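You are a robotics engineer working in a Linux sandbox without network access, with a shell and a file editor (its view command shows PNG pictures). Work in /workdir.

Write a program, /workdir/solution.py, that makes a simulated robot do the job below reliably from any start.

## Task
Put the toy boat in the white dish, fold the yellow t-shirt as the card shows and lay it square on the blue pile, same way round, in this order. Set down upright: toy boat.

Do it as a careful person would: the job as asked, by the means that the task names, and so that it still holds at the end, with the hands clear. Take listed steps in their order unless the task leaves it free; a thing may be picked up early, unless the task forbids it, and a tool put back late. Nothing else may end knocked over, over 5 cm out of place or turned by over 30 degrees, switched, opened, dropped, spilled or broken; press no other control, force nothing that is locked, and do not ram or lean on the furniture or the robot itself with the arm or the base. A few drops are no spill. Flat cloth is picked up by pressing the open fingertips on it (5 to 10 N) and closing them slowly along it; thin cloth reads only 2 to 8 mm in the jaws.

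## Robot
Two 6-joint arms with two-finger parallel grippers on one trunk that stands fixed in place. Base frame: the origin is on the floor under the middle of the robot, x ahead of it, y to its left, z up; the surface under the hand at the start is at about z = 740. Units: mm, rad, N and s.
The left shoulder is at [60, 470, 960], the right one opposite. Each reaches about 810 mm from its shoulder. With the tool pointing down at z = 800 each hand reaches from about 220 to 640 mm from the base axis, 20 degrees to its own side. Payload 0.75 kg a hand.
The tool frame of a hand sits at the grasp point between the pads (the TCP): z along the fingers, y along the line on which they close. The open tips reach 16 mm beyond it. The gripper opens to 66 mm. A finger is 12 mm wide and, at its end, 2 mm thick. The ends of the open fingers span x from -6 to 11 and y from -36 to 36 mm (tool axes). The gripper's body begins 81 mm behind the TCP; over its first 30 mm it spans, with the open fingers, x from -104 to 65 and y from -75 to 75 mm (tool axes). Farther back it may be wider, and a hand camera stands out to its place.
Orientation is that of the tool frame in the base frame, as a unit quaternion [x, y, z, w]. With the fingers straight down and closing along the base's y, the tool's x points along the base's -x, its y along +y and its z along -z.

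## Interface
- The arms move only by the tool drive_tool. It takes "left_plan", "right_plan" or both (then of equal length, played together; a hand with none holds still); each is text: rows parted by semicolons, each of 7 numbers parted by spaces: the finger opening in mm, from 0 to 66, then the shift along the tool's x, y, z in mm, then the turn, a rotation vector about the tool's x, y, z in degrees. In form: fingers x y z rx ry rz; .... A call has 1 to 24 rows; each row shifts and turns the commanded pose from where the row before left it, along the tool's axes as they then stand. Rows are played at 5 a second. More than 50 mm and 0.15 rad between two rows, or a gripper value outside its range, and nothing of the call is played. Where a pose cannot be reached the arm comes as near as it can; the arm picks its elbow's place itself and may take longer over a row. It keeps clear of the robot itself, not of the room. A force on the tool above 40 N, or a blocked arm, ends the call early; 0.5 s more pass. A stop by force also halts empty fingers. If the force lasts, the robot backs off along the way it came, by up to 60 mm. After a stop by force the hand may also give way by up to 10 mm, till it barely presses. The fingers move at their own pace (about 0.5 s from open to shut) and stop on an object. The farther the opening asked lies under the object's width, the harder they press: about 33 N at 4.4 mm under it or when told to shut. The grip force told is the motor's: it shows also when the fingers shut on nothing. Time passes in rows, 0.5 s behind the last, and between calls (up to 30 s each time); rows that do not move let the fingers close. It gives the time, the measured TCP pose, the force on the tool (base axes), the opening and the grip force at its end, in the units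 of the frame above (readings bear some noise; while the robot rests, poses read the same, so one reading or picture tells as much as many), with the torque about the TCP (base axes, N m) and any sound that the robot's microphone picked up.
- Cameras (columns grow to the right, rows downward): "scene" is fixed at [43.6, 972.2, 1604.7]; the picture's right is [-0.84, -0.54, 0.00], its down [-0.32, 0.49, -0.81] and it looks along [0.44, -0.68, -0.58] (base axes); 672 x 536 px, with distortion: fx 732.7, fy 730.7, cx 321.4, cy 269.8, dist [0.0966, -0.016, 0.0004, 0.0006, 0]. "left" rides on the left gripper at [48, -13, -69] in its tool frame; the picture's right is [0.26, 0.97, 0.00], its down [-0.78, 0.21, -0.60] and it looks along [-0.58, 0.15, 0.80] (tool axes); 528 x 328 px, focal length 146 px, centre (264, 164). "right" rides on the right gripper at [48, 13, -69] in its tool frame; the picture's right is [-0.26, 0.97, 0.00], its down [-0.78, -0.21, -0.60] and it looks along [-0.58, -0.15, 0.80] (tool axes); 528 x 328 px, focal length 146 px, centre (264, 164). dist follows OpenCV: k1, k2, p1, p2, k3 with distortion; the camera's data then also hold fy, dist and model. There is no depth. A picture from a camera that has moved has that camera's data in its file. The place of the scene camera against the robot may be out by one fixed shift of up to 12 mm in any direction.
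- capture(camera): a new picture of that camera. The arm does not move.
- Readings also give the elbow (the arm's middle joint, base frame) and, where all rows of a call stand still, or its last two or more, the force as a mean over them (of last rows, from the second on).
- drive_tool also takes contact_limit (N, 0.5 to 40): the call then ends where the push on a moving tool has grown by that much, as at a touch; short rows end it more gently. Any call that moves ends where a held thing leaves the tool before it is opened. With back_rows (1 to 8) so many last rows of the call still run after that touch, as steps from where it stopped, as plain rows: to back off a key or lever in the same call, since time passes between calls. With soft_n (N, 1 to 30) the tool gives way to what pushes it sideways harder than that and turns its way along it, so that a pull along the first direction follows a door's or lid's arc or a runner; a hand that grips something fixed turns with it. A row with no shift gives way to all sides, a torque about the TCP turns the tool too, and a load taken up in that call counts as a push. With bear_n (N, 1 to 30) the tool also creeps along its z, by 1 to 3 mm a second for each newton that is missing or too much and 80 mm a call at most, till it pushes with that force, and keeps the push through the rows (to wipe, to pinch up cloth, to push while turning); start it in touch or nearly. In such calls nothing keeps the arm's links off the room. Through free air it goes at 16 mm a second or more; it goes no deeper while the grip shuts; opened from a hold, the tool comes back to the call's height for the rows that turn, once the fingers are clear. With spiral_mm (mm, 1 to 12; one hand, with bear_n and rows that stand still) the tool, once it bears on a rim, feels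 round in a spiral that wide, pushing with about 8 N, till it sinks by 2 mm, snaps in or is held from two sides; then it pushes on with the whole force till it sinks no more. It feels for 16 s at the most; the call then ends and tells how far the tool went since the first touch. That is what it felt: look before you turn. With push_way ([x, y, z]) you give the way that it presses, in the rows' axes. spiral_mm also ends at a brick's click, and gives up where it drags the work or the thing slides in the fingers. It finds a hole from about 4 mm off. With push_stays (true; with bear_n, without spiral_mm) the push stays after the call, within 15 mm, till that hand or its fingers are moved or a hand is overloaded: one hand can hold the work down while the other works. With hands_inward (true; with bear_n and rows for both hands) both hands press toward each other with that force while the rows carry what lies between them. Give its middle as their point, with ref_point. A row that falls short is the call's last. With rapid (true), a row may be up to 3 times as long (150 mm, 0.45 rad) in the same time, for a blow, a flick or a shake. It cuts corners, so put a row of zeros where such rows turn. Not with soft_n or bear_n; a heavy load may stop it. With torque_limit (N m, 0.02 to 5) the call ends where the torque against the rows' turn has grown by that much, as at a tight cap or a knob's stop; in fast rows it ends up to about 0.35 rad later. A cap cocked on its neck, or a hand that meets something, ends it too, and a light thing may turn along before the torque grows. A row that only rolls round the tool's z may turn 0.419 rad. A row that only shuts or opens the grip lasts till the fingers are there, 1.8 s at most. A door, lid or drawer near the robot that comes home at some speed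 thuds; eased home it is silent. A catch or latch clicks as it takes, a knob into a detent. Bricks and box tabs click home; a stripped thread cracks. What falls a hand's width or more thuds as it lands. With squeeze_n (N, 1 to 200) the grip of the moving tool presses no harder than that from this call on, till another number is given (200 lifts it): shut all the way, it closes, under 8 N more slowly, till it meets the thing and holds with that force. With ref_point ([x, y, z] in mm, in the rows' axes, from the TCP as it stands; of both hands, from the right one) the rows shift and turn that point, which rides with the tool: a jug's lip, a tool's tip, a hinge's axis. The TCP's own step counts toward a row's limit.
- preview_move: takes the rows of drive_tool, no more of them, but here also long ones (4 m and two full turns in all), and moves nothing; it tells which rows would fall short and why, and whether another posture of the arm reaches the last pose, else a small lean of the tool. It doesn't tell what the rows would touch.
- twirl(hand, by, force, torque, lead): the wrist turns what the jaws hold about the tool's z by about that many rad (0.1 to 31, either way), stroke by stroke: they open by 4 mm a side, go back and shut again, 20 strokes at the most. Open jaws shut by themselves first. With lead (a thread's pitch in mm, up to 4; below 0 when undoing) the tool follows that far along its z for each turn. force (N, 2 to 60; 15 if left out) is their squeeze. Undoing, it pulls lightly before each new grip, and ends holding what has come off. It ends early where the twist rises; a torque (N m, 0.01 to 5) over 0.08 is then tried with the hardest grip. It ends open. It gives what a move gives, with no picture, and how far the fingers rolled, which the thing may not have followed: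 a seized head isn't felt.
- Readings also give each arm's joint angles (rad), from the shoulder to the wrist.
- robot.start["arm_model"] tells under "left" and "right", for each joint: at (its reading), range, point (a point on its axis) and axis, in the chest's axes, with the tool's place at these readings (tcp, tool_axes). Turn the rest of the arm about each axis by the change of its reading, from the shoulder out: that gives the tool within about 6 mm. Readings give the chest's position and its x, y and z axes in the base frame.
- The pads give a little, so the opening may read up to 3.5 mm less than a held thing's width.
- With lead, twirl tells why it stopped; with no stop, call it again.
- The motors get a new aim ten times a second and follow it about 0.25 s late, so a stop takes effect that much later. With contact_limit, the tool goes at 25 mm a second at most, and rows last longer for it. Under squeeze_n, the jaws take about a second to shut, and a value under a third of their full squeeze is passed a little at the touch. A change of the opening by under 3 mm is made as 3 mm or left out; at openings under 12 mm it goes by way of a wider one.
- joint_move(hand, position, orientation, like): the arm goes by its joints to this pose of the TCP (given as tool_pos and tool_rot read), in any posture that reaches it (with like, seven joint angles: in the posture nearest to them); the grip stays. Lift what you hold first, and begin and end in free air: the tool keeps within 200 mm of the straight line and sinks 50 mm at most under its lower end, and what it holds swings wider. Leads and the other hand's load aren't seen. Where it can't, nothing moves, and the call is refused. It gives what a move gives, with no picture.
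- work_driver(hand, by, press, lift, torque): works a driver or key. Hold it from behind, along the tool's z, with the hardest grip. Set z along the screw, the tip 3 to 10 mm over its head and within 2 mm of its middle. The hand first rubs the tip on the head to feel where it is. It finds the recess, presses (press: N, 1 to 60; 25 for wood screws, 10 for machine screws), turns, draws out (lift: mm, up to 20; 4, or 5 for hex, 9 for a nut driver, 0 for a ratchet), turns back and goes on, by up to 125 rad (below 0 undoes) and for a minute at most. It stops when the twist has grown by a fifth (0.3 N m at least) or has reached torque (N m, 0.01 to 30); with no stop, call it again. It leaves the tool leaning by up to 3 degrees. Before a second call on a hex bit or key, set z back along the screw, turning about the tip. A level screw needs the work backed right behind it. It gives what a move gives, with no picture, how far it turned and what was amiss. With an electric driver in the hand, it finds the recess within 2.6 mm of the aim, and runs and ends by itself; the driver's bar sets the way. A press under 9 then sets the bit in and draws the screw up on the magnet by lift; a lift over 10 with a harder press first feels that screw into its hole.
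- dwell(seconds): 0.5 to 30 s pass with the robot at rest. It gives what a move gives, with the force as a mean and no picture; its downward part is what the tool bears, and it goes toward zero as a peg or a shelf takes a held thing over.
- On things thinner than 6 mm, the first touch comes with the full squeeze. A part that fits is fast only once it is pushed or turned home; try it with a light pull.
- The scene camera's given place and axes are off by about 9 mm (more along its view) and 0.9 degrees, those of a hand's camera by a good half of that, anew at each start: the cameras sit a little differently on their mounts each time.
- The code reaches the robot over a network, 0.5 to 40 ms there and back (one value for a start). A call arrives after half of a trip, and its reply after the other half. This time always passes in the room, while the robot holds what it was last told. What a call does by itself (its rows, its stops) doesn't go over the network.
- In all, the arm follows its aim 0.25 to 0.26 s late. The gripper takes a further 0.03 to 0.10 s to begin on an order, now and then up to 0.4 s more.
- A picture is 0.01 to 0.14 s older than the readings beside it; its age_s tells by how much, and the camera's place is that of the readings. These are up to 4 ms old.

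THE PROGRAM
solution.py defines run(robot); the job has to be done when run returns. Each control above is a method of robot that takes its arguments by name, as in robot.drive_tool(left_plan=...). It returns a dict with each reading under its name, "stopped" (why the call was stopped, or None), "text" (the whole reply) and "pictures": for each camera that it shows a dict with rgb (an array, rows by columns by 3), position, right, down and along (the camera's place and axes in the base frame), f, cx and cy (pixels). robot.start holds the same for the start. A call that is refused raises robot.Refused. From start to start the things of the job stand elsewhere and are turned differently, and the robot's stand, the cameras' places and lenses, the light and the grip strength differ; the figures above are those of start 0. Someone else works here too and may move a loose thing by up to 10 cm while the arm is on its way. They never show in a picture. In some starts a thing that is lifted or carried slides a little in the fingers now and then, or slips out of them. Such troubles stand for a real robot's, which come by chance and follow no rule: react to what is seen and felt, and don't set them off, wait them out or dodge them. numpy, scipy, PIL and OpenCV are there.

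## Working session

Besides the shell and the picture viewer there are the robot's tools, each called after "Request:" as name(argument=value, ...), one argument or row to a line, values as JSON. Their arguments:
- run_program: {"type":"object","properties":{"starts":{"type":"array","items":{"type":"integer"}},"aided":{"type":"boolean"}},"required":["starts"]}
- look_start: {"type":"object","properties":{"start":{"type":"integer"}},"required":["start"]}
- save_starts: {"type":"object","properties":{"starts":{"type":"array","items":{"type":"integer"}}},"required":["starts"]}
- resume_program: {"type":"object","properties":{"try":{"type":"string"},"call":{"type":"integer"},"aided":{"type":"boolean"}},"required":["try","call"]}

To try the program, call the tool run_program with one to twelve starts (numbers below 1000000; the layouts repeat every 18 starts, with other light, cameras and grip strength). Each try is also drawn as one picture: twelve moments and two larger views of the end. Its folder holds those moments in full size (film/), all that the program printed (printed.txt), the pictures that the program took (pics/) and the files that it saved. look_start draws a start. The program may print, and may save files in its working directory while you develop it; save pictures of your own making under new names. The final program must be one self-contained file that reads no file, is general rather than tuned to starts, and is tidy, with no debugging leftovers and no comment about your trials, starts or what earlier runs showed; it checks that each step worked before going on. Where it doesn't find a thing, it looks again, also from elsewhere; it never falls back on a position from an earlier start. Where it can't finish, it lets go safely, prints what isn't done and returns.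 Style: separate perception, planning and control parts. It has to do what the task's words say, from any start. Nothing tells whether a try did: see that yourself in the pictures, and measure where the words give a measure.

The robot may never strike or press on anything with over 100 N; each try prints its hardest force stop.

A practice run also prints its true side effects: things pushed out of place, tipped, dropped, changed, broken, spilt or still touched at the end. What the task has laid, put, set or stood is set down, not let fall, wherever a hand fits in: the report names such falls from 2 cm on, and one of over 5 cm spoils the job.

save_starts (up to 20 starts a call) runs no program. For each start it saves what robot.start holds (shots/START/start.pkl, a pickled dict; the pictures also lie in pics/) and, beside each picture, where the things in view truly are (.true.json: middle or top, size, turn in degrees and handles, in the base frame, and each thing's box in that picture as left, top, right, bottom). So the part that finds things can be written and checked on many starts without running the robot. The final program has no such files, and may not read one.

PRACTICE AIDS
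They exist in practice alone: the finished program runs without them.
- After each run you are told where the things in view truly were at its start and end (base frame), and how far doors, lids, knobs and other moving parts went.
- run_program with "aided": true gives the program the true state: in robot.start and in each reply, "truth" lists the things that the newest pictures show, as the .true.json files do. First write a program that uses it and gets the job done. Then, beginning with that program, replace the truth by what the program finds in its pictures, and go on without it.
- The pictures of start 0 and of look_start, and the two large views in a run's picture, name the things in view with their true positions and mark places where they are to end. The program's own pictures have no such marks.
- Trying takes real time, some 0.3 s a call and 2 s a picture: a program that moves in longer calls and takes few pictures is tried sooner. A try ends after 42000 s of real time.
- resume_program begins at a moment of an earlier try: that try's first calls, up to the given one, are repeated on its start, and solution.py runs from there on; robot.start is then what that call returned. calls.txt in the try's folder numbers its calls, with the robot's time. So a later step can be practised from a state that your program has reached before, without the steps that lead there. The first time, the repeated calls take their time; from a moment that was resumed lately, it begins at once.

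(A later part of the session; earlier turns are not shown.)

```bash
cd /workdir/dev && cat src/p80_fold.py src/p85_stack.py; cat exp.py
```

```text
# ======================================================================================
# The job: folding the shirt
# ======================================================================================

HANDS_APART = 126.0
STRIP_SIDE = np.array([(u, fold_line(u)) for u in range(60, 401, 20)])
STRIP_ENDS = np.vstack([COLLAR, HEM[np.abs(HEM[:, 1]) < 60]])
RIGHT_OUTLINE = np.vstack([STRIP_ENDS, mirrored(SHOULDER_SEAM), mirrored(SIDE_SEAM)])
LEFT_OUTLINE = np.vstack([STRIP_ENDS, STRIP_SIDE])
STRIP_OUTLINE = np.vstack([LEFT_OUTLINE, mirrored(STRIP_SIDE)])


class Folder:
    """Folds the face-down shirt: both sides in, then the hem to the collar. Side 1 is left, -1 right."""

    def __init__(self, bench, hands, frame):
        self.bench, self.hands, self.frame = bench, hands, frame
        self.cloth = None

    def view(self, u):
        return self.bench.look({"right": at_height(self.frame.world((u, 0)), TABLE_Z)}, 400, self.frame.yaw)

    def look(self, outline):
        """Sees the cloth afresh, and finds the shirt's frame by the part of its outline that should show."""
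        self.cloth = Cloth(self.view(90) + self.view(340), self.bench.room, TABLE_Z + 10)
        self.frame = self.cloth.fit(outline, self.frame)
        print('frame', self.frame.centre, round(np.degrees(self.frame.yaw), 1), round(self.cloth.agreement(outline, self.frame), 2), ' '.join('%d:%d/%d' % (u, self.cloth.edge(self.frame, u, 1), self.cloth.edge(self.frame, u, -1)) for u in range(40, 440, 40)))  #DBG
        DBG.show('fold', self.cloth, [], [self.frame.world(outline), self.frame.world(STRIP_OUTLINE)])  #DBG
        if self.cloth.agreement(outline, self.frame, 18.0) < 0.6:
            raise Mishap("the shirt has lost its shape")

    def corner(self, side):
        return self.frame.local(self.cloth.farthest(turned((1, side), self.frame.yaw), band=26))

    def sleeve(self, side):
        """The outermost place on a sleeve that the fingers can get at."""
        cloth, room = self.cloth, self.bench.room
        rim = cloth.points[(np.abs(cloth.depth(cloth.points) - 12) < 2) & (cloth.points[:, 0] > 215)
                           & (room.pile.distance(cloth.points) > 36)]
        local = self.frame.local(rim)
        return local[np.argmax(side * local[:, 1] - 0.012 * (local[:, 0] - 130) ** 2)]

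    def bulge(self, side, first, last):
        """How far the cloth sticks out most over a fold line between two u, and where to take it there."""
        over, u = max((self.cloth.edge(self.frame, u, side) - fold_line(u), u) for u in range(first, last + 1, 15))
        return over, np.array([u, side * (fold_line(u) + over - EDGE_INSET)])

    def seam(self, side, u):
        return np.array([u, side * (self.cloth.edge(self.frame, u, side) - EDGE_INSET)])

    def turn_in(self, points, onto=None, short=0.0):
        """Folds one side over, holding it at {hand: point}; the shirt is first drawn `onto` a new frame."""
        hands, frame, room = self.hands, self.frame, self.bench.room
        side = np.sign(next(iter(points.values()))[1])
        hands.pinch({hand: Grasp(frame.world(point), frame.yaw - side * np.pi / 2) for hand, point in points.items()})
        if onto is not None:
            self.frame = frame = onto
            ends = {hand: frame.world(point - (0, 6)) for hand, point in points.items()}
            high = min(thing.distance(end) for thing in (room.pile, room.dish) for end in ends.values()) < 26
            hands.carry(hands.shift(UP * (55 if high else 15), 20),
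                        hands.leg({hand: at_height(end, TABLE_Z + (62 if high else 25)) for hand, end in ends.items()}, 16))
        ends = {hand: frame.world(folded_in(point, short)) for hand, point in points.items()}
        print('turn in', points, {hand: folded_in(point, short) for hand, point in points.items()})  #DBG
        heights = {hand: max(0.72 * (abs(v) - fold_line(u)), 45) for hand, (u, v) in points.items()}
        hands.carry(hands.arc(ends, heights, TABLE_Z + 13))
        hands.release(opening=24, away=dict.fromkeys(points, turned((0, -10 * side), frame.yaw)))

    def sides(self):
        """The left side with both hands; the right, which only the right hand reaches, in two goes."""
        self.look(FLAT_OUTLINE)
        sleeve = self.sleeve(1)
        self.turn_in({"right": sleeve, "left": self.corner(1)}, plan_strip(self.bench.room, self.frame, sleeve))
        self.look(RIGHT_OUTLINE)
        self.turn_in({"right": self.seam(-1, 385)}, short=3)
        self.look(LEFT_OUTLINE)
        self.turn_in({"right": self.sleeve(-1)})

    def trim(self):
        """Rolls in what still sticks out over a fold line."""
        self.look(STRIP_OUTLINE)
        for _ in range(3):
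            over, point = max((self.bulge(side, 70, 415) for side in (1, -1)), key=lambda bulge: bulge[0])
            if over < 20:
                return
            print('trim', over, point)  #DBG
            self.turn_in({nearest_hand(self.frame.world(folded_in(point, 0))): point})
            self.look(STRIP_OUTLINE)

    def hem(self):
        """Rolls the hem's half over the collar's, low and taut so that it lies down smooth."""
        hands, frame = self.hands, self.frame
        left, right = self.corner(1) - (2, 6), self.corner(-1)
        right[1] -= np.clip(HANDS_APART - (left - right)[1], 0, 12)
        print('hem', left, right)  #DBG
        grasps = {hand: Grasp(frame.world(corner), frame.yaw + np.pi - MIRROR[hand] * 0.6, frame.yaw + MIRROR[hand] * 1.2)
                  for hand, corner in zip(HANDS, (left, right))}
        hands.pinch({hand: eased(self.bench.room, hand, grasp, frame.yaw + np.pi) for hand, grasp in grasps.items()}, 36)
        paths = {hand: hem_path(frame, hands.tips[hand], yaw_of(hands.axes[hand])) for hand in HANDS}
        hands.carry(*(hands.leg(shift_into_reach({hand: paths[hand][k] for hand in HANDS}), step)
                      for k, step in enumerate((15, 25, 25, 25, 20, 12))))
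        DBG.scene('hemdown')  #DBG
        hands.release(opening=24, away=dict.fromkeys(HANDS, turned((-8, 0), frame.yaw)))

    def package(self):
        """The shirt's frame, its folded box, which points from the collar to the fold, and the grasps to lift it by."""
        cloth = Cloth(self.view(50) + self.view(150), self.bench.room, TABLE_Z + 16)
        box = folded_box(cloth.mask, self.frame.yaw)
        grasps = plan_fold_grasps(cloth, box)
        print('package', box, round(np.degrees(box.yaw - self.frame.yaw), 1), [self.frame.local(g.point) for g in grasps.values()])  #DBG
        DBG.show('package', cloth, [g.point for g in grasps.values()], [traced(np.vstack([box.corners(), box.corners()[:1]]))])  #DBG
        if np.abs(box.size - self.bench.room.pile.size - (-15, 10)).max() > 45:
            raise Mishap("the shirt has not folded to the right size")
        return self.frame, box, grasps

    def run(self):
        self.sides()
        self.trim()
        self.hem()
        return self.package()


# ======================================================================================
# The job: onto the pile
# ======================================================================================

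BOTH_FLAPS = 5.0


class Stacker:
    """Turns the folded shirt over onto the pile.

    A pile that the right hand can't reach is slid nearer for that time; `home` is where it stood.
    """

    def __init__(self, bench, hands):
        self.bench, self.hands, self.arms = bench, hands, bench.arms
        self.home = None

    def view(self, box):
        return [shot for u in (-50, 45) for shot in self.bench.look({"left": at_height(box.world((u, 0)), PILE_TOP)}, 390, box.yaw)]

    def find_pile(self, covered=False):
        """Measures the pile from straight above, with the yellow shirt if that covers it."""
        pile = self.bench.room.pile
        for _ in range(3):
            shots = self.view(pile)
            mask = blue_mask(shots, PILE_TOP - 6)
            if covered:
                mask |= yellow_mask(shots, PILE_TOP + 16) & (pile.distance(CLOTH.xy) < 60)
            if CLOTH.area(largest(mask)) < 15000:
                raise Trouble("the pile can't be seen")
            seen, pile = pile, folded_box(largest(mask), pile.yaw)
            print('pile', pile, DBG.R.truth.get('folded blue t-shirt', {}).get('centre'), DBG.R.truth.get('folded blue t-shirt', {}).get('yaw'))  #DBG
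            if norm(seen.centre - pile.centre) < 20:
                break
        self.bench.room = self.bench.room._replace(pile=pile)

    def push_pile(self, place):
        """Slides the pile sideways along the table."""
        arms, room = self.arms, self.bench.room
        self.home = self.home or room.pile
        first, last = pushing_poses(room.pile, place)
        self.bench.travel({"left": moved(first, UP * 90)}, {"left": OPEN})
        arms.move(Leg({"left": moved(first, UP * 6)}, step=25))
        arms.settle(["left"], tries=1)
        arms.move(Leg({"left": first}), Leg({"left": last}, step=10))
        print('pushed', room.pile.local(place.centre), arms.tip('left') - tip_of(last), arms.force['left'])  #DBG
        back = moved(last, unit(first.p - last.p) * 26)
        arms.move(Leg({"left": back}, step=20), Leg({"left": moved(back, UP * 100)}))
        self.bench.room = room._replace(pile=place)

    def fetch_pile(self, paths):
        self.find_pile()
        for _ in range(3):
            pile = self.bench.room.pile
            place = plan_pile_place(pile, paths)
            if norm(place.centre - pile.centre) < 7:
                return
            self.push_pile(place._replace(centre=place.world((0, -10))))
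            self.find_pile()

    def return_pile(self):
        for slack in (15, 30):
            if self.home is not None and abs(self.bench.room.pile.local(self.home.centre)[1]) > slack:
                self.push_pile(self.home)
                self.find_pile(covered=True)

    def take_fold(self, package, grasps):
        """Pinches the fold; a hand that has only the outer layer takes it again, farther in. Gives where they hold it."""
        hands = self.hands
        for again in (True, True, False):
            hands.pinch(grasps, 60)
            hands.carry(hands.shift(UP * 30, 12))
            print('fold held', self.arms.opening)  #DBG
            thin = [hand for hand in HANDS if self.arms.opening[hand] < BOTH_FLAPS]
            if not (thin and again):
                return grasps
            hands.carry(hands.shift(-UP * 26, 12))
            hands.release(thin, opening=50)
            grasps = {hand: grasp._replace(point=grasp.point + turned((-5, 10 * MIRROR[hand]), package.yaw) * (hand in thin))
                      for hand, grasp in grasps.items()}

    def turn_over(self, frame, package, grasps):
        """Lifts the package by its fold, and lays it collar first so that its underside comes up."""
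        hands = self.hands
        self.fetch_pile(laying_paths(frame, package, grasps))
        pile, paths = self.bench.room.pile, laying_paths(frame, package, self.take_fold(package, grasps))
        (first, _, height), span = (paths["left"][0] + paths["right"][0]) / 2, (paths["left"] - paths["right"])[0, 1]
        hands.carry(hands.pair(package, 0, span, TABLE_Z + height - 45, 22), hands.pair(package, -30, span, PILE_TOP + height, 22))
        print('hanging', self.arms.opening)  #DBG
        hands.carry(hands.pair(pile, first, span, PILE_TOP + height + 25, 34),
                    hands.leg({hand: over_pile(pile, paths[hand][0]) for hand in HANDS}, 12))
        trim = hands.true_up()
        DBG.scene('over')  #DBG
        for k, (step, share) in enumerate(((12, 1.0), (22, 0.7), (22, 0.3), (14, 0.0)), 1):
            hands.carry(hands.leg({hand: over_pile(pile, paths[hand][k]) + share * trim[hand] for hand in HANDS}, step))
            print('  lay', *[self.arms.tip(h) - over_pile(pile, paths[h][k]) for h in HANDS])  #DBG
        self.arms.settle(HANDS, 5.0, 1)
        print('laid', *[(self.arms.tip(h) - hands.tips[h], self.arms.opening[h]) for h in HANDS])  #DBG
        hands.release(opening=24, away=dict.fromkeys(HANDS, turned((-14, 0), pile.yaw)))

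    def inspect(self):
        pile = self.bench.room.pile
        shots = self.view(pile)
        cloth = Cloth(shots, self.bench.room, PILE_TOP + 16)
        DBG.show('pile', cloth, [], [traced(np.vstack([b.corners(), b.corners()[:1]])) for b in (pile,)])  #DBG
        return worst_flaw(cloth, find_neckline(shots[-1:], pile, PILE_TOP + 16), pile)

    def clear(self):
        """Lifts the shirt off the pile by a shoulder, so that it falls open."""
        hands, pile = self.hands, self.bench.room.pile
        for _ in range(3):
            yellow = CLOTH.depth(yellow_mask(self.view(pile), PILE_TOP + 10)) > 14
            on_pile = CLOTH.xy[yellow & (pile.distance(CLOTH.xy) < -22)]
            if len(on_pile) == 0:
                break
            point = on_pile[np.argmax(pile.local(on_pile) @ (1, -0.5))]
            try:
                hands.pinch({"left": Grasp(point, pile.yaw + np.pi)}, 36, PILE_TOP)
                hands.carry(hands.shift(UP * 120, 25), hands.leg({"left": at_height(pile.world((0, -40)), TABLE_Z + 470)}))
            except Mishap as mishap:
                print("Trying again:", mishap)
            hands.put_down()
        self.find_pile()


# ======================================================================================
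# The whole job
# ======================================================================================

PATIENCE_S = 1700.0


def fold_and_stack(bench, boat_job):
    """Spreads, folds and stacks the shirt. Starts over until it is neat, at first with a margin for what isn't seen."""
    hands = ClothHands(bench)
    stacker = Stacker(bench, hands)
    try:
        while True:
            try:
                frame = Spreader(bench, hands).run()
                boat_job.run()
                stacker.turn_over(*Folder(bench, hands, frame).run())
                share, flaw = stacker.inspect()
            except Mishap as mishap:
                share, flaw = np.inf, str(mishap)
                hands.put_down()
            share = DBG.judge(share, flaw)  #DBG
            if share <= np.interp(bench.arms.time / PATIENCE_S, [0.4, 1.0], [0.72, 1.0]):
                return
            if bench.arms.time > PATIENCE_S:
                raise Trouble(flaw)
            print("Folding the shirt again:", flaw)
            stacker.clear()
    finally:
        hands.put_down()
        stacker.return_pile()


def run(robot):
    bench = Bench(robot)
    DBG.bench = bench  #DBG
    undone = "the toy boat is not in the dish and the t-shirt is not folded"
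    try:
        boat_job = BoatJob(bench, bench.survey())
        DBG.surveyed()  #DBG
        boat_job.run()
        undone = "the t-shirt does not lie neatly on the pile"
        fold_and_stack(bench, boat_job)
        undone = "the toy boat has not stayed in the dish"
        boat_job.check()
        print("Done.")
    except (Trouble, robot.Refused) as trouble:
        print(f"Not done: {undone} ({trouble}).")
        DBG.trace()  #DBG
    bench.withdraw()
import sys; sys.path.insert(0,'/workdir/dev')
from harness import *
from core import *
from viz import *
import traceback,core
class _Room:
    def __new__(c,*a): return Room(*(a[:3]+a[-1:]))
class _U(pickle.Unpickler):
    def find_class(s,m,n): return _Room if n=='Room' else super().find_class(m,n)
def unp(f): return _U(open(f,'rb')).load()
WORK=Grid((120,-460),(720,480),1.25)
def overview(B,R,tag,c=-140,z=745):
    S=[]
    for x in (250,490):
        S+=B.look({'left':np.array([x,c+150,z]),'right':np.array([x,c-150,z])},400,0.0)
    save(B,R,tag,S,z); return S
def save(B,R,tag,S,z=745):
    m,q=mosaic(S,WORK,z); im=top(m,scale=170); axes(im,WORK); t=R.truth.get('yellow t-shirt')
    if t:
        for i,p in enumerate(t['own_corners']): dot(im,WORK,p,t=str(i))
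        dot(im,WORK,t['neck'],t='n')
    cv2.imwrite(f'm_{tag}.png',im)
    slim=[]
    for s in S:
        import copy; s=copy.copy(s); s.colour=s.colour.astype(np.float16); s.free=s.free.astype(np.float16); slim.append(s)
    pickle.dump((slim,t,B.room),open(f's_{tag}.pkl','wb'))
    R.say(tag,{k:v for k,v in (t or {}).items() if k not in('box','name','corners')})
def scene(R,tag):
    p=R.capture(camera='scene')['pictures']['scene']; cv2.imwrite(f'v_{tag}.png',np.asarray(p['rgb'])[...,::-1])
def prefix(robot,boat=True):
    R=Spy(robot); B=Bench(R); S=B.survey(); pickle.dump(B.dump+(R.truth,),open('survey.pkl','wb')); R.say('surveyed')
    pickle.dump((B.eyes.errors,B.eyes.free,B.eyes.tint,B.room),open('bench.pkl','wb'))
    if boat:
        try: BoatJob(B,S).run()
        except Exception: traceback.print_exc(file=sys.stdout)
        R.say('boat done',R.truth.get('toy boat'))
    return R,B,S
def keys(R):
    t=R.truth['yellow t-shirt']; return np.array(t['own_corners']),np.array(t['neck']),np.array(t['centre'])

def resumed(robot,src):
    R=Spy(robot); R.start=R.dwell(seconds=0.5); B=Bench(R)
    E,free,tint,B.room=unp(f'/workdir/runs/{src}/bench.pkl'); pickle.dump((E,free,tint,B.room),open('bench.pkl','wb'))
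    B.arms.set_offsets({h:E[h][:6] for h in HANDS}); ey=Eyes.__new__(Eyes); ey.arms,ey.errors,ey.free,ey.tint=B.arms,E,free,tint; B.eyes=ey
    R.capture(camera='left'); R.capture(camera='right')
    return R,B,ClothHands(B)
def two(x,y,s,z): return {'left':np.array([x,y+s/2,z],float),'right':np.array([x,y-s/2,z],float)}
def arc(C,ends,height,step=22,n=6,zend=752):
    t=C.tips(); L=[]
    for a in np.linspace(0,np.pi,n+1)[1:]:
        L.append(C.leg({h:at_height(t[h][:2]+(ends[h][:2]-t[h][:2])*(1-np.cos(a))/2,745+(zend-745)*min(1,2*a/np.pi)+(height[h] if isinstance(height,dict) else height)*np.sin(a)) for h in ends},step))
    return L
def near(B,R,tag,p=(400,-150),hand='right'):
    S=B.look({hand:np.array([p[0]-110,p[1],745.])},400,0.0)+B.look({hand:np.array([p[0]+110,p[1],745.])},400,0.0); save(B,R,tag,S); return S
def ymask(S,grid=WORK,z=748):
    m,q=mosaic(S,grid,z); return ndimage.binary_fill_holes(largest(grid.closed(grid.opened(is_yellow(m)&(q>0),3),4)))
def one(B,R,tag,p,d=330,hand='right',z=748):
    S=B.look({hand:at_height(p,745.)},d,0.0); save(B,R,tag,S,z); return S
V=lambda *a: np.array(a,float)
RUN=int(os.getcwd().split('/')[-1].split('_')[0]) if '_start' in os.getcwd() else 0
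def show(R,tag,cl,S,B,marks=(),lines=()):
    G=Grid((120,-520),(720,420),1.5) if 'pile' not in tag and tag!='st' else Grid(B.room.pile.centre-(160,250),B.room.pile.centre+(160,250),0.8); m,q=mosaic(S,G,cl.z if hasattr(cl,'z') else 750); im=top(m,scale=170); axes(im,G); t=R.truth.get('yellow t-shirt')
    if t:
        for i,p in enumerate(t['own_corners']): dot(im,G,p,t=str(i))
        dot(im,G,t['neck'],t='n')
    for p in marks: dot(im,G,p,(255,0,0),3)
    for L in lines:
        for p in L: dot(im,G,p,(0,150,0),1)
    cv2.imwrite(f'm_{tag}.png',im); import copy; slim=[]
    for s in S:
        s=copy.copy(s); s.colour=s.colour.astype(np.float16); s.free=s.free.astype(np.float16); slim.append(s)
    pickle.dump((slim,t,B.room),open(f's_{tag}.pkl','wb'))
    R.say(tag,*[(t or {}).get(k) for k in('own_corners','neck','top_z')])
def load(f):
    S,t,room=unp(f'/workdir/runs/{f}.pkl')
    for s in S: s.colour=s.colour.astype(np.float32); s.free=s.free.astype(np.float32)
    return S,t,room

def hook(R,B):
    n=[0]
    def sh(tag,cl,marks=(),lines=()):
        n[0]+=1; show(R,f'{n[0]:02d}{tag}',cl,cl.shots,B,marks,lines)
    def sc(tag):
        n[0]+=1; scene(R,f'{n[0]:02d}{tag}'); t=R.truth.get('yellow t-shirt') or {}
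        R.say(tag,t.get('own_corners'),t.get('neck'),*[B.arms.tip(h) for h in HANDS],list(B.arms.opening.values()))
    def hs(tag):
        S=[B.eyes.shoot(h) for h in HANDS]; pickle.dump((S,R.truth.get('yellow t-shirt'),B.room),open(f'h_{tag}.pkl','wb'))
    DBG.show=sh; DBG.scene=sc; DBG.R=R; DBG.hands=hs
def stereo(R,B,tag='st'):
    p=B.room.pile; S=[]
    for u,v,dyaw in ((-70,60,0),(-70,-60,0),(0,0,0),(-110,0,0)):
        S+=B.look({'left':at_height(p.world((u,v)),800.)},290,p.yaw+dyaw)
    show(R,tag,None,S,B); R.say('pile',R.truth.get('folded blue t-shirt'))

def whole(robot,attempts=1,variant=None,stop=None,force=(),real=1e9):
    R=Spy(robot); R.limit=real; n=[0]
    def judge(share,flaw):
        n[0]+=1; R.say('JUDGE',n[0],round(share,2),flaw)
        if n[0]>=attempts: core.PATIENCE_S=1.
        return 9. if n[0]==1 and R.no in force else share
    DBG.judge=judge; DBG.R=R; DBG.variant=R.no%3 if variant is None else variant; DBG.lift_first=R.no%2
    def surveyed():
        B=DBG.bench; hook(R,B); pickle.dump((B.eyes.errors,B.eyes.free,B.eyes.tint,B.room),open('bench.pkl','wb')); R.say('surveyed',B.room.pile,R.truth.get('folded blue t-shirt'))
    DBG.surveyed=surveyed; DBG.trace=lambda: traceback.print_exc(file=sys.stdout)
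    if stop: core.fold_and_stack=stop
    try: core.run(R)
    except Exception: traceback.print_exc(file=sys.stdout)
    try:
        B=DBG.bench
        if not stop: stereo(R,B); B.withdraw()
    except Exception: traceback.print_exc(file=sys.stdout)
    R.say('end',R.truth.get('toy boat'))
```

```bash
cd /workdir && cat dev/fr.py; ls runs/031_start47 runs/031_start49 | head -150; python3 dev/fr.py 031_start47 031_start49 031_start48
```

```text
"""rectified fold stages: python3 dev/fr.py RUN…  -> /tmp/m.png ; rows = runs"""
import sys; sys.path.insert(0,'/workdir/dev')
from exp import *
import glob,re
rows=[]
for run in sys.argv[1:]:
    txt=open(f'/workdir/runs/{run}/out.txt').read().splitlines(); fr=None; ims=[]
    for l in txt:
        m=re.match(r'frame \[\s*(\S+)\s+(\S+?)\s*\] (\S+)',l)
        if m: fr=Frame(V(float(m[1]),float(m[2])),np.radians(float(m[3])))
        m=re.match(r'\[.*?\] (\d\d(fold|package)) ',l)
        if m and fr is not None:
            S,t,room=load(f'{run}/s_{m[1]}'); G=Grid((-30,-235),(460,235),1.6)
            class W: xy=fr.world(G.xy); shape=G.shape
            im=top(mosaic(S,W,750 if m[2]=='fold' else 756)[0],scale=170)
            for u in range(0,451,25):
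                for v in (-91,0,91): dot(im,G,V(u,v),(0,120,0),1)
            if t:
                for i,p in enumerate(t['own_corners']): dot(im,G,fr.local(p),t=str(i))
            cv2.putText(im,run[4:]+' '+m[1],(3,12),0,0.4,(0,0,255)); ims.append(im)
    rows.append(ims)
n=max(map(len,rows)); z=np.zeros_like([r for r in rows if r][0][0])
cv2.imwrite('/tmp/m.png',np.vstack([np.hstack(r+[z]*(n-len(r))) for r in rows]))
runs/031_start47:
bench.pkl
calls.log
calls.txt
film
film.png
m_01tips.png
m_03hem.png
m_05flat.png
m_06fold.png
m_07fold.png
m_08fold.png
m_09fold.png
m_11package.png
m_13pile.png
m_14tips.png
m_16tips.png
m_18tips.png
m_20tips.png
m_22tips.png
m_24tips.png
m_26hem.png
m_28tips.png
m_30hem.png
m_32flat.png
m_33fold.png
m_34fold.png
m_35fold.png
m_36fold.png
m_38package.png
m_40pile.png
m_st.png
out.txt
pics
printed.txt
s_01tips.pkl
s_03hem.pkl
s_05flat.pkl
s_06fold.pkl
s_07fold.pkl
s_08fold.pkl
s_09fold.pkl
s_11package.pkl
s_13pile.pkl
s_14tips.pkl
s_16tips.pkl
s_18tips.pkl
s_20tips.pkl
s_22tips.pkl
s_24tips.pkl
s_26hem.pkl
s_28tips.pkl
s_30hem.pkl
s_32flat.pkl
s_33fold.pkl
s_34fold.pkl
s_35fold.pkl
s_36fold.pkl
s_38package.pkl
s_40pile.pkl
s_st.pkl
solution.py
texts.log
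v_02stretch.png
v_04hem.png
v_10hemdown.png
v_12over.png
v_15stretch.png
v_17stretch.png
v_19stretch.png
v_21stretch.png
v_23stretch.png
v_25stretch.png
v_27hem.png
v_29stretch.png
v_31hem.png
v_37hemdown.png
v_39over.png

runs/031_start49:
bench.pkl
calls.log
calls.txt
film
film.png
m_01tips.png
m_03hem.png
m_05flat.png
m_06fold.png
m_07fold.png
m_08fold.png
m_09fold.png
m_11package.png
m_13pile.png
m_14tips.png
m_16tips.png
m_18tips.png
m_20hem.png
m_22flat.png
m_23fold.png
m_24fold.png
m_25fold.png
m_26fold.png
m_28package.png
m_30pile.png
m_st.png
out.txt
pics
printed.txt
s_01tips.pkl
s_03hem.pkl
s_05flat.pkl
s_06fold.pkl
s_07fold.pkl
s_08fold.pkl
s_09fold.pkl
s_11package.pkl
s_13pile.pkl
s_14tips.pkl
s_16tips.pkl
s_18tips.pkl
s_20hem.pkl
s_22flat.pkl
s_23fold.pkl
s_24fold.pkl
s_25fold.pkl
s_26fold.pkl
s_28package.pkl
s_30pile.pkl
s_st.pkl
solution.py
texts.log
v_02stretch.png
v_04hem.png
v_10hemdown.png
v_12over.png
v_15stretch.png
v_17stretch.png
v_19stretch.png
v_21hem.png
v_27hemdown.png
v_29over.png
```

View /tmp/m.png

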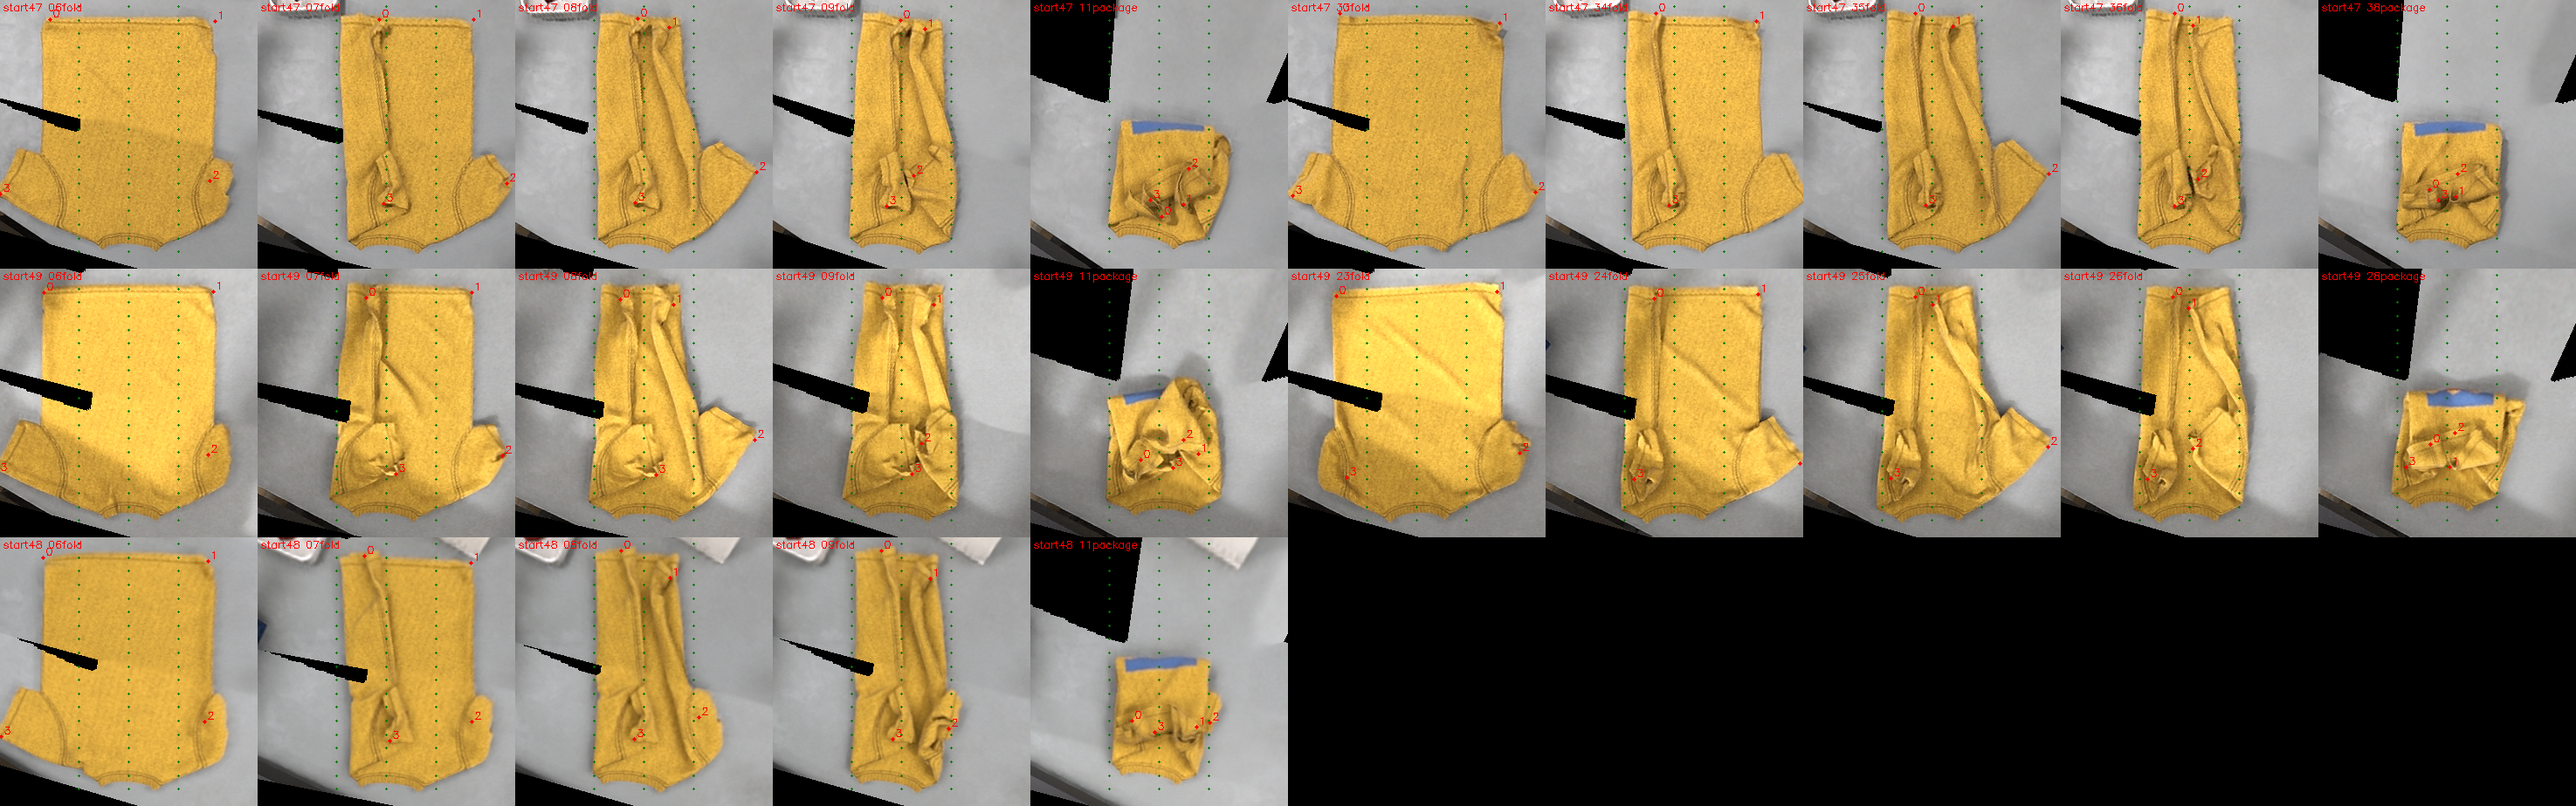

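```bash
cd /workdir && python3 dev/fr.py 031_start43 031_start50 031_start53 031_start37 031_start41; grep -h -E "^frame|turn in|^hem \[|^package|trim" runs/031_start47/out.txt runs/031_start49/out.txt runs/031_start48/out.txt | cut -c1-220
```

```text
frame [ 246.2 -350.3] 33.5 1.0 40:130/133 80:205/178 120:243/183 160:215/186 200:159/154 240:156/155 280:157/157 320:157/158 360:157/158 400:159/151
turn in {'right': array([114.2, 227. ]), 'left': array([410.8, 141.3])} {'right': array([112.2,   5.1]), 'left': array([408.8,  24.8])}
frame [ 238.3 -235. ] 30.0 0.97 40:70/149 80:70/204 120:71/227 160:74/208 200:77/156 240:78/157 280:80/158 320:83/158 360:84/158 400:82/155
turn in {'right': array([ 385. , -143.4])} {'right': array([383. , -28.6])}
frame [ 251.7 -245.9] 30.6 0.94 40:84/120 80:83/159 120:83/190 160:83/198 200:85/143 240:84/90 280:84/77 320:85/72 360:84/69 400:80/68
turn in {'right': array([ 145.3, -190.8])} {'right': array([143.3, -21.1])}
frame [ 261.4 -256.4] 33.7 0.94 40:94/89 80:92/97 120:90/99 160:88/96 200:88/92 240:85/82 280:84/77 320:82/75 360:79/75 400:72/73
hem [418.6  50.6] [407.6 -71.1]
package Box(centre=array([ 375.8, -202. ]), yaw=np.float64(0.43021135250689846), size=array([220.7, 203.3])) -9.1 [array([219.8,  43.4]), array([ 202.7, -103.8])]
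frame [ 246.5 -339. ] 29.7 0.95 40:133/141 80:191/205 120:230/223 160:204/198 200:155/154 240:153/154 280:153/153 320:152/155 360:149/157 400:145/148
turn in {'right': array([108.7, 220. ]), 'left': array([416.4, 131.3])} {'right': array([106.7,   8.2]), 'left': array([414.4,  28.8])}
frame [ 230.9 -233.3] 28.4 1.0 40:77/154 80:76/226 120:75/240 160:76/217 200:80/159 240:83/157 280:86/155 320:87/156 360:85/158 400:83/151
turn in {'right': array([ 385. , -146.3])} {'right': array([383. , -27.4])}
frame [ 235.3 -235.2] 28.2 0.89 40:80/132 80:79/168 120:78/199 160:77/202 200:80/155 240:83/92 280:86/88 320:86/84 360:84/81 400:80/76
turn in {'right': array([ 144. , -198.4])} {'right': array([142. , -17.7])}
frame [ 245.  -248.7] 30.7 0.98 40:94/91 80:91/92 120:89/91 160:86/90 200:87/90 240:88/89 280:90/87 320:89/84 360:85/80 400:80/77
hem [424.4  60.5] [412.7 -65.5]
package Box(centre=array([ 354.8, -188.9]), yaw=np.float64(0.49070382881131935), size=array([223.4, 183.6])) -2.6 [array([214.6,  53.9]), array([213. , -71.5])]
frame [ 251.2 -337.2] 30.2 0.98 40:136/133 80:220/180 120:232/184 160:212/182 200:159/155 240:106/155 280:158/157 320:157/157 360:157/158 400:158/153
turn in {'right': array([105.2, 227.1]), 'left': array([412.6, 141.5])} {'right': array([103.2,   5.1]), 'left': array([410.6,  24.6])}
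frame [ 239.5 -217.2] 27.3 0.99 40:104/143 80:98/197 120:91/217 160:86/204 200:66/156 240:87/156 280:86/157 320:80/157 360:72/159 400:71/154
turn in {'right': array([ 385. , -143.8])} {'right': array([383. , -28.5])}
frame [ 248.5 -212. ] 25.1 0.98 40:100/120 80:95/155 120:90/179 160:85/201 200:74/154 240:89/87 280:88/75 320:85/70 360:80/66 400:77/65
turn in {'right': array([ 149.2, -184.7])} {'right': array([147.2, -23.8])}
frame [ 251.2 -219.8] 27.5 0.85 40:106/102 80:101/102 120:95/101 160:88/99 200:87/92 240:84/83 280:85/81 320:81/78 360:73/75 400:68/75
hem [416.6  48.6] [415.6 -72.4]
package Box(centre=array([ 372.3, -165. ]), yaw=np.float64(0.5118516036612895), size=array([238.4, 206.9])) 1.8 [array([210.4,  65.1]), array([237.6, -67.4])]
frame [ 240.3 -308.8] 26.5 0.94 40:136/122 80:178/186 120:176/198 160:162/192 200:147/156 240:108/156 280:150/157 320:152/157 360:154/158 400:153/153
turn in {'right': array([119.7, 164.7]), 'left': array([404.9, 137.5])} {'right': array([117.7,  32.6]), 'left': array([402.9,  26.9])}
frame [ 231.  -203.8] 27.2 1.0 40:96/124 80:96/199 120:91/233 160:88/201 200:72/156 240:90/157 280:90/157 320:89/159 360:87/159 400:84/158
turn in {'right': array([ 385. , -145.9])} {'right': array([383. , -27.6])}
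frame [ 244.3 -205.8] 28.0 0.98 40:100/114 80:97/165 120:92/199 160:85/206 200:72/157 240:85/99 280:84/87 320:83/83 360:82/80 400:79/74
turn in {'right': array([ 144. , -201.4])} {'right': array([142. , -16.4])}
frame [ 247.2 -208.5] 28.6 0.85 40:101/97 80:100/101 120:94/105 160:88/105 200:67/104 240:86/95 280:86/90 320:83/86 360:82/81 400:79/74
hem [409.8  58. ] [410. -68.]
package Box(centre=array([ 368.2, -156.5]), yaw=np.float64(0.28094421262926433), size=array([224.6, 210.1])) -12.5 [array([217. ,  49.9]), array([ 206.4, -107.9])]
frame [ 236.2 -338.5] 31.0 0.99 40:127/148 80:217/175 120:234/175 160:213/173 200:159/151 240:158/151 280:157/152 320:157/154 360:154/157 400:153/153
turn in {'right': array([111.7, 225.1]), 'left': array([409.8, 134.7])} {'right': array([109.7,   6. ]), 'left': array([407.8,  27.8])}
frame [ 217.7 -189.4] 25.0 0.85 40:65/163 80:64/188 120:63/189 160:61/192 200:65/158 240:73/157 280:74/156 320:76/157 360:78/159 400:80/156
turn in {'right': array([ 385. , -144.7])} {'right': array([383. , -28.1])}
frame [ 235.5 -212.6] 26.1 0.9 40:92/112 80:88/141 120:86/140 160:83/124 200:85/79 240:86/71 280:83/68 320:85/67 360:85/62 400:85/58
turn in {'right': array([ 115.3, -129.4])} {'right': array([113.3, -48.1])}
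frame [ 236.2 -213.5] 26.9 0.74 40:92/72 80:88/74 120:84/97 160:82/106 200:83/79 240:84/78 280:82/74 320:82/72 360:81/66 400:81/62
hem [420.1  59.6] [414.8 -61.2]
package Box(centre=array([ 356.2, -162.2]), yaw=np.float64(0.390891912218981), size=array([222.1, 184.6])) -4.5 [array([219.3,  49.4]), array([217.6, -72.5])]
```

View /tmp/m.png

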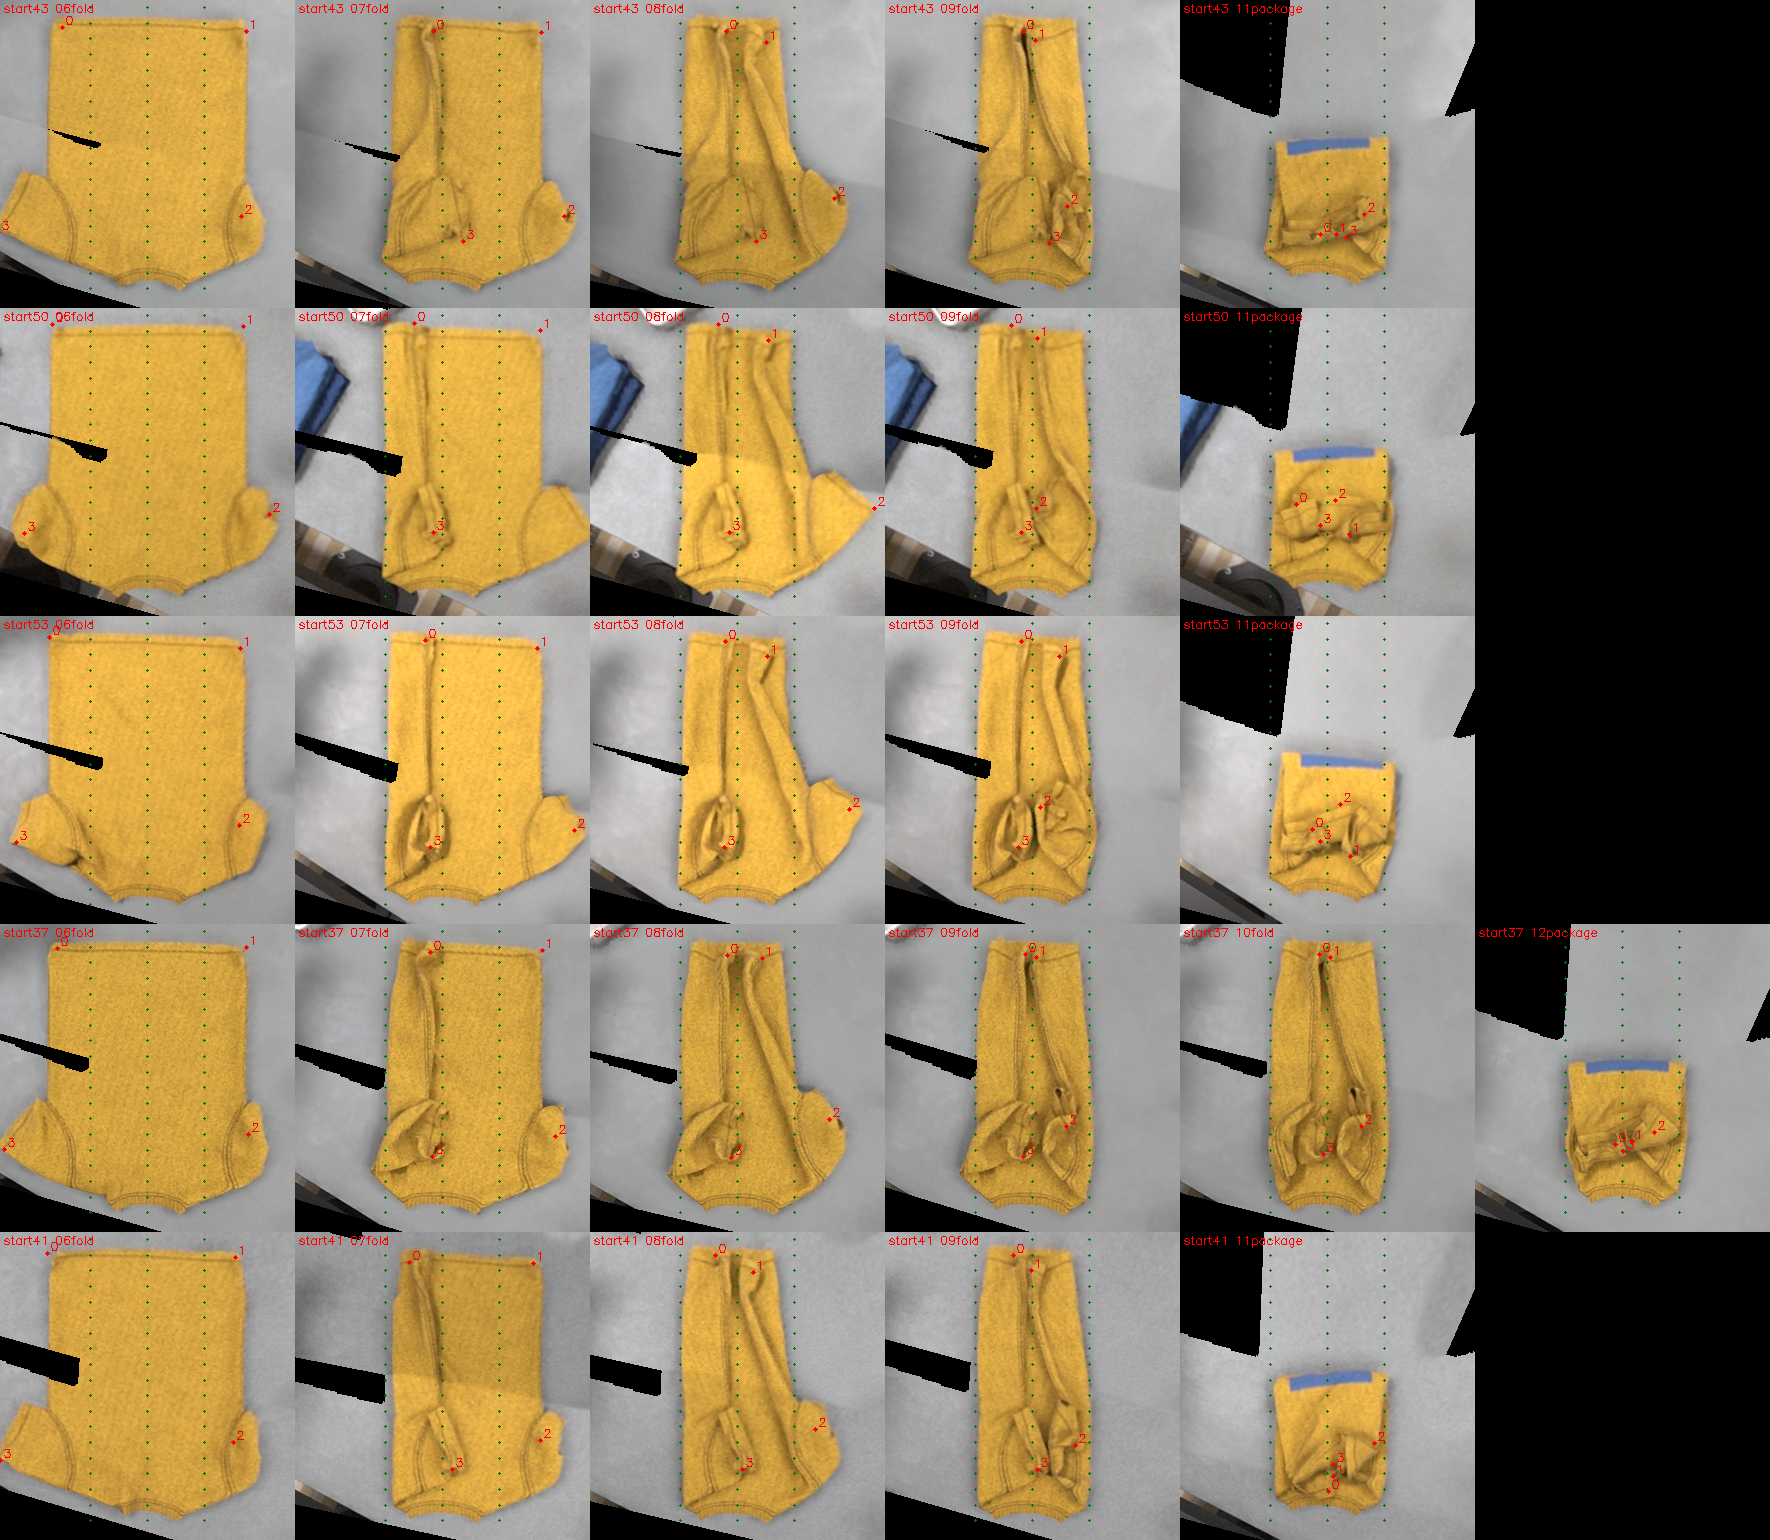

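```bash
cd /workdir && ls runs | tr '\n' ' '; echo; for d in $(ls runs | grep -v '^03[01]'); do n=$(grep -c "turn in" runs/$d/out.txt 2>/dev/null); if [ "${n:-0}" -gt 0 ]; then echo -n "$d: "; grep "turn in" runs/$d/out.txt | head -5 | sed -E "s/array//g; s/turn in //; s/'right': //g; s/'left': /L/g; s/[()]//g; s/\.[0-9]?//g; s/ +//g" | tr '\n' ' ' | cut -c1-220; echo; fi; done
```

```text
002_start0 003_start0 003_start1 003_start2 003_start3 004_start1 004_start13 004_start2 004_start3 005_start0 005_start1 005_start10 005_start11 005_start2 005_start3 005_start4 005_start5 005_start6 005_start7 005_start8 005_start9 006_start0 006_start1 006_start12 006_start13 006_start14 006_start15 006_start16 006_start17 006_start2 006_start3 006_start5 006_start6 007_start6 008_start6 009_start6 010_start6 011_start6 012_start6 013_start6 014_start6 015_start6 016_start6 017_start6 018_start6 019_start6 020_start0 020_start1 020_start11 020_start14 020_start16 020_start2 020_start3 020_start4 020_start5 020_start6 020_start7 020_start8 021_start4 022_start0 022_start1 022_start11 022_start14 022_start2 022_start3 022_start4 022_start7 023_start2 024_start2 025_start7 026_start7 027_start11 027_start16 027_start3 027_start8 028_start0 028_start1 028_start10 028_start11 028_start2 028_start3 028_start4 028_start5 028_start6 028_start7 028_start8 028_start9 029_start12 029_start13 029_start14 029_start15 029_start16 029_start17 029_start18 029_start19 029_start20 029_start21 029_start22 029_start23 030_start24 030_start25 030_start26 030_start27 030_start28 030_start29 030_start30 030_start31 030_start32 030_start35 030_start39 030_start40 031_start36 031_start37 031_start38 031_start41 031_start43 031_start47 031_start48 031_start49 031_start50 031_start53 031_start57 031_start58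 
029_start12: {[401,-133]}{[399,-54]} {[122,-164]}{[120,-32]} {[107,232],L[413,137]}{[105,2],L[411,26]} {L[400,92]}{L[398,47]} 

029_start13: {[350,-146]}{[348,-32]} {[120,-155]}{[118,-36]} {[111,236],L[408,136]}{[109,1],L[406,27]} 

029_start15: {[404,-137]}{[402,-53]} {[119,-163]}{[117,-33]} {[107,232],L[415,142]}{[105,2],L[413,23]} {[355,-138]}{[353,-30]} 

029_start16: {[350,-145]}{[348,-33]} {[108,-168]}{[106,-30]} {[111,230],L[417,141]}{[109,3],L[415,24]} 

029_start17: {[408,-130]}{[406,-49]} {[122,-163]}{[120,-33]} {[103,231],L[412,136]}{[101,3],L[410,26]} {[325,-111]}{[323,-44]} {[370,-111]}{[368,-40]} 

029_start18: {[407,-137]}{[405,-52]} {[134,-170]}{[132,-29]} {[107,231],L[417,143]}{[105,3],L[415,23]} 

029_start19: {[350,-146]}{[348,-32]} {[119,-150]}{[117,-38]} {[110,218],L[415,140]}{[108,8],L[413,25]} 

029_start20: {[412,-138]}{[410,-45]} {[132,-181]}{[130,-25]} {[102,233],L[410,138]}{[100,2],L[408,26]} {L[400,101]}{L[398,42]} 

029_start21: {[411,-141]}{[409,-50]} {[131,-213]}{[129,-11]} {[113,230],L[412,140]}{[111,3],L[410,25]} 

029_start23: {[406,-137]}{[404,-47]} {[120,-170]}{[118,-30]} {[106,234],L[411,136]}{[104,1],L[409,27]} {[295,-95]}{[293,-52]} 
```

```bash
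cd /workdir && for d in $(ls runs | grep '^03[01]'); do n=$(grep -c "turn in" runs/$d/out.txt 2>/dev/null); if [ "${n:-0}" -gt 0 ]; then echo -n "$d: "; grep -E "turn in|JUDGE" runs/$d/out.txt | sed -E "s/array//g; s/turn in //; s/'right': //g; s/'left': /L/g; s/[()]//g; s/^.*JUDGE . ([0-9.inf]+).*/ =>\1 \n/; /=>/!s/\.[0-9]?//g; s/ +//g" | tr '\n' ' ' | cut -c1-320; echo; fi; done; python3 dev/fr.py 029_start13 029_start16 029_start19 029_start20 029_start21 >/dev/null
```

```text
030_start24: {[124,225],L[419,141]}{[122,5],L[417,24]} {[350,-147]}{[348,-29]} {[130,-152]}{[128,-37]} 

030_start25: {[106,227],L[412,135]}{[104,5],L[410,27]} {[385,-147]}{[383,-26]} {[121,-155]}{[119,-36]} 

030_start26: {[109,229],L[415,141]}{[107,4],L[413,24]} {[126,-169]}{[124,-30]} {[375,-104]}{[373,-46]} 

030_start27: {[104,232],L[412,140]}{[102,2],L[410,25]} {[350,-146]}{[348,-29]} {[140,-185]}{[138,-23]} 

030_start28: {[115,230],L[408,131]}{[113,3],L[406,29]} {[385,-146]}{[383,-27]} {[147,-189]}{[145,-21]} 

030_start29: {[128,219],L[416,136]}{[126,8],L[414,26]} {[135,-178]}{[133,-26]} {[375,-117]}{[373,-40]} 

030_start32: {[127,216],L[416,141]}{[125,9],L[414,24]} {[118,-228]}{[116,-4]} {[375,-132]}{[373,-34]} 

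030_start35: {[106,231],L[413,137]}{[104,3],L[411,26]} {[113,-167]}{[111,-31]} {[375,-128]}{[373,-35]} 

030_start39: {[121,221],L[414,138]}{[119,7],L[412,25]} {[350,-146]}{[348,-29]} {[112,-123]}{[110,-50]} 

031_start36: {[109,230],L[416,144]}{[107,3],L[414,22]} {[385,-140]}{[383,-30]} {[126,-165]}{[124,-32]} =>0.88  {[133,193],L[410,136]}{[131,20],L[408,26]} {[385,-146]}{[383,-27]} {[129,-176]}{[127,-27]} =>0.87  

031_start37: {[110,223],L[413,141]}{[108,6],L[411,24]} {[385,-145]}{[383,-27]} {[130,-159]}{[128,-35]} {[70,103]}{[68,59]} =>0.82  

031_start38: {[121,223],L[414,140]}{[119,6],L[412,24]} {[385,-145]}{[383,-27]} {[132,-156]}{[130,-36]} =>1.3  {[129,186],L[402,138]}{[127,22],L[400,26]} {[385,-145]}{[383,-27]} {[129,-158]}{[127,-35]} =>0.65  

031_start41: {[108,226],L[410,135]}{[106,5],L[408,27]} {[385,-147]}{[383,-27]} {[122,-147]}{[120,-40]} =>0.83  

031_start43: {[104,230],L[413,137]}{[102,3],L[411,26]} {[385,-144]}{[383,-28]} {[127,-163]}{[125,-33]} =>0.55  

031_start47: {[114,227],L[410,141]}{[112,5],L[408,24]} {[385,-143]}{[383,-28]} {[145,-190]}{[143,-21]} =>1.52  {[108,220],L[416,131]}{[106,8],L[414,28]} {[385,-146]}{[383,-27]} {[144,-198]}{[142,-17]} =>1.08  

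031_start48: {[111,225],L[409,134]}{[109,6],L[407,27]} {[385,-144]}{[383,-28]} {[115,-129]}{[113,-48]} =>1.14  

031_start49: {[105,227],L[412,141]}{[103,5],L[410,24]} {[385,-143]}{[383,-28]} {[149,-184]}{[147,-23]} =>inf  {[119,164],L[404,137]}{[117,32],L[402,26]} {[385,-145]}{[383,-27]} {[144,-201]}{[142,-16]} =>1.25  

031_start50: {[126,202],L[413,136]}{[124,16],L[411,26]} {[385,-146]}{[383,-27]} {[137,-202]}{[135,-15]} =>0.6  

031_start53: {[107,203],L[416,141]}{[105,15],L[414,24]} {[385,-145]}{[383,-27]} {[145,-184]}{[143,-23]} =>0.5  

031_start57: {[110,226],L[413,137]}{[108,5],L[411,26]} =>inf  {[135,208],L[415,139]}{[133,13],L[413,25]} {[385,-146]}{[383,-27]} {[121,-165]}{[119,-32]} =>inf  

031_start58: {[149,205],L[411,142]}{[147,14],L[409,24]} {[385,-142]}{[383,-28]} {[141,-196]}{[139,-18]} =>0.76  {[132,202],L[415,136]}{[130,16],L[413,26]} {[385,-146]}{[383,-27]} {[141,-168]}{[139,-31]} =>1.23  
```

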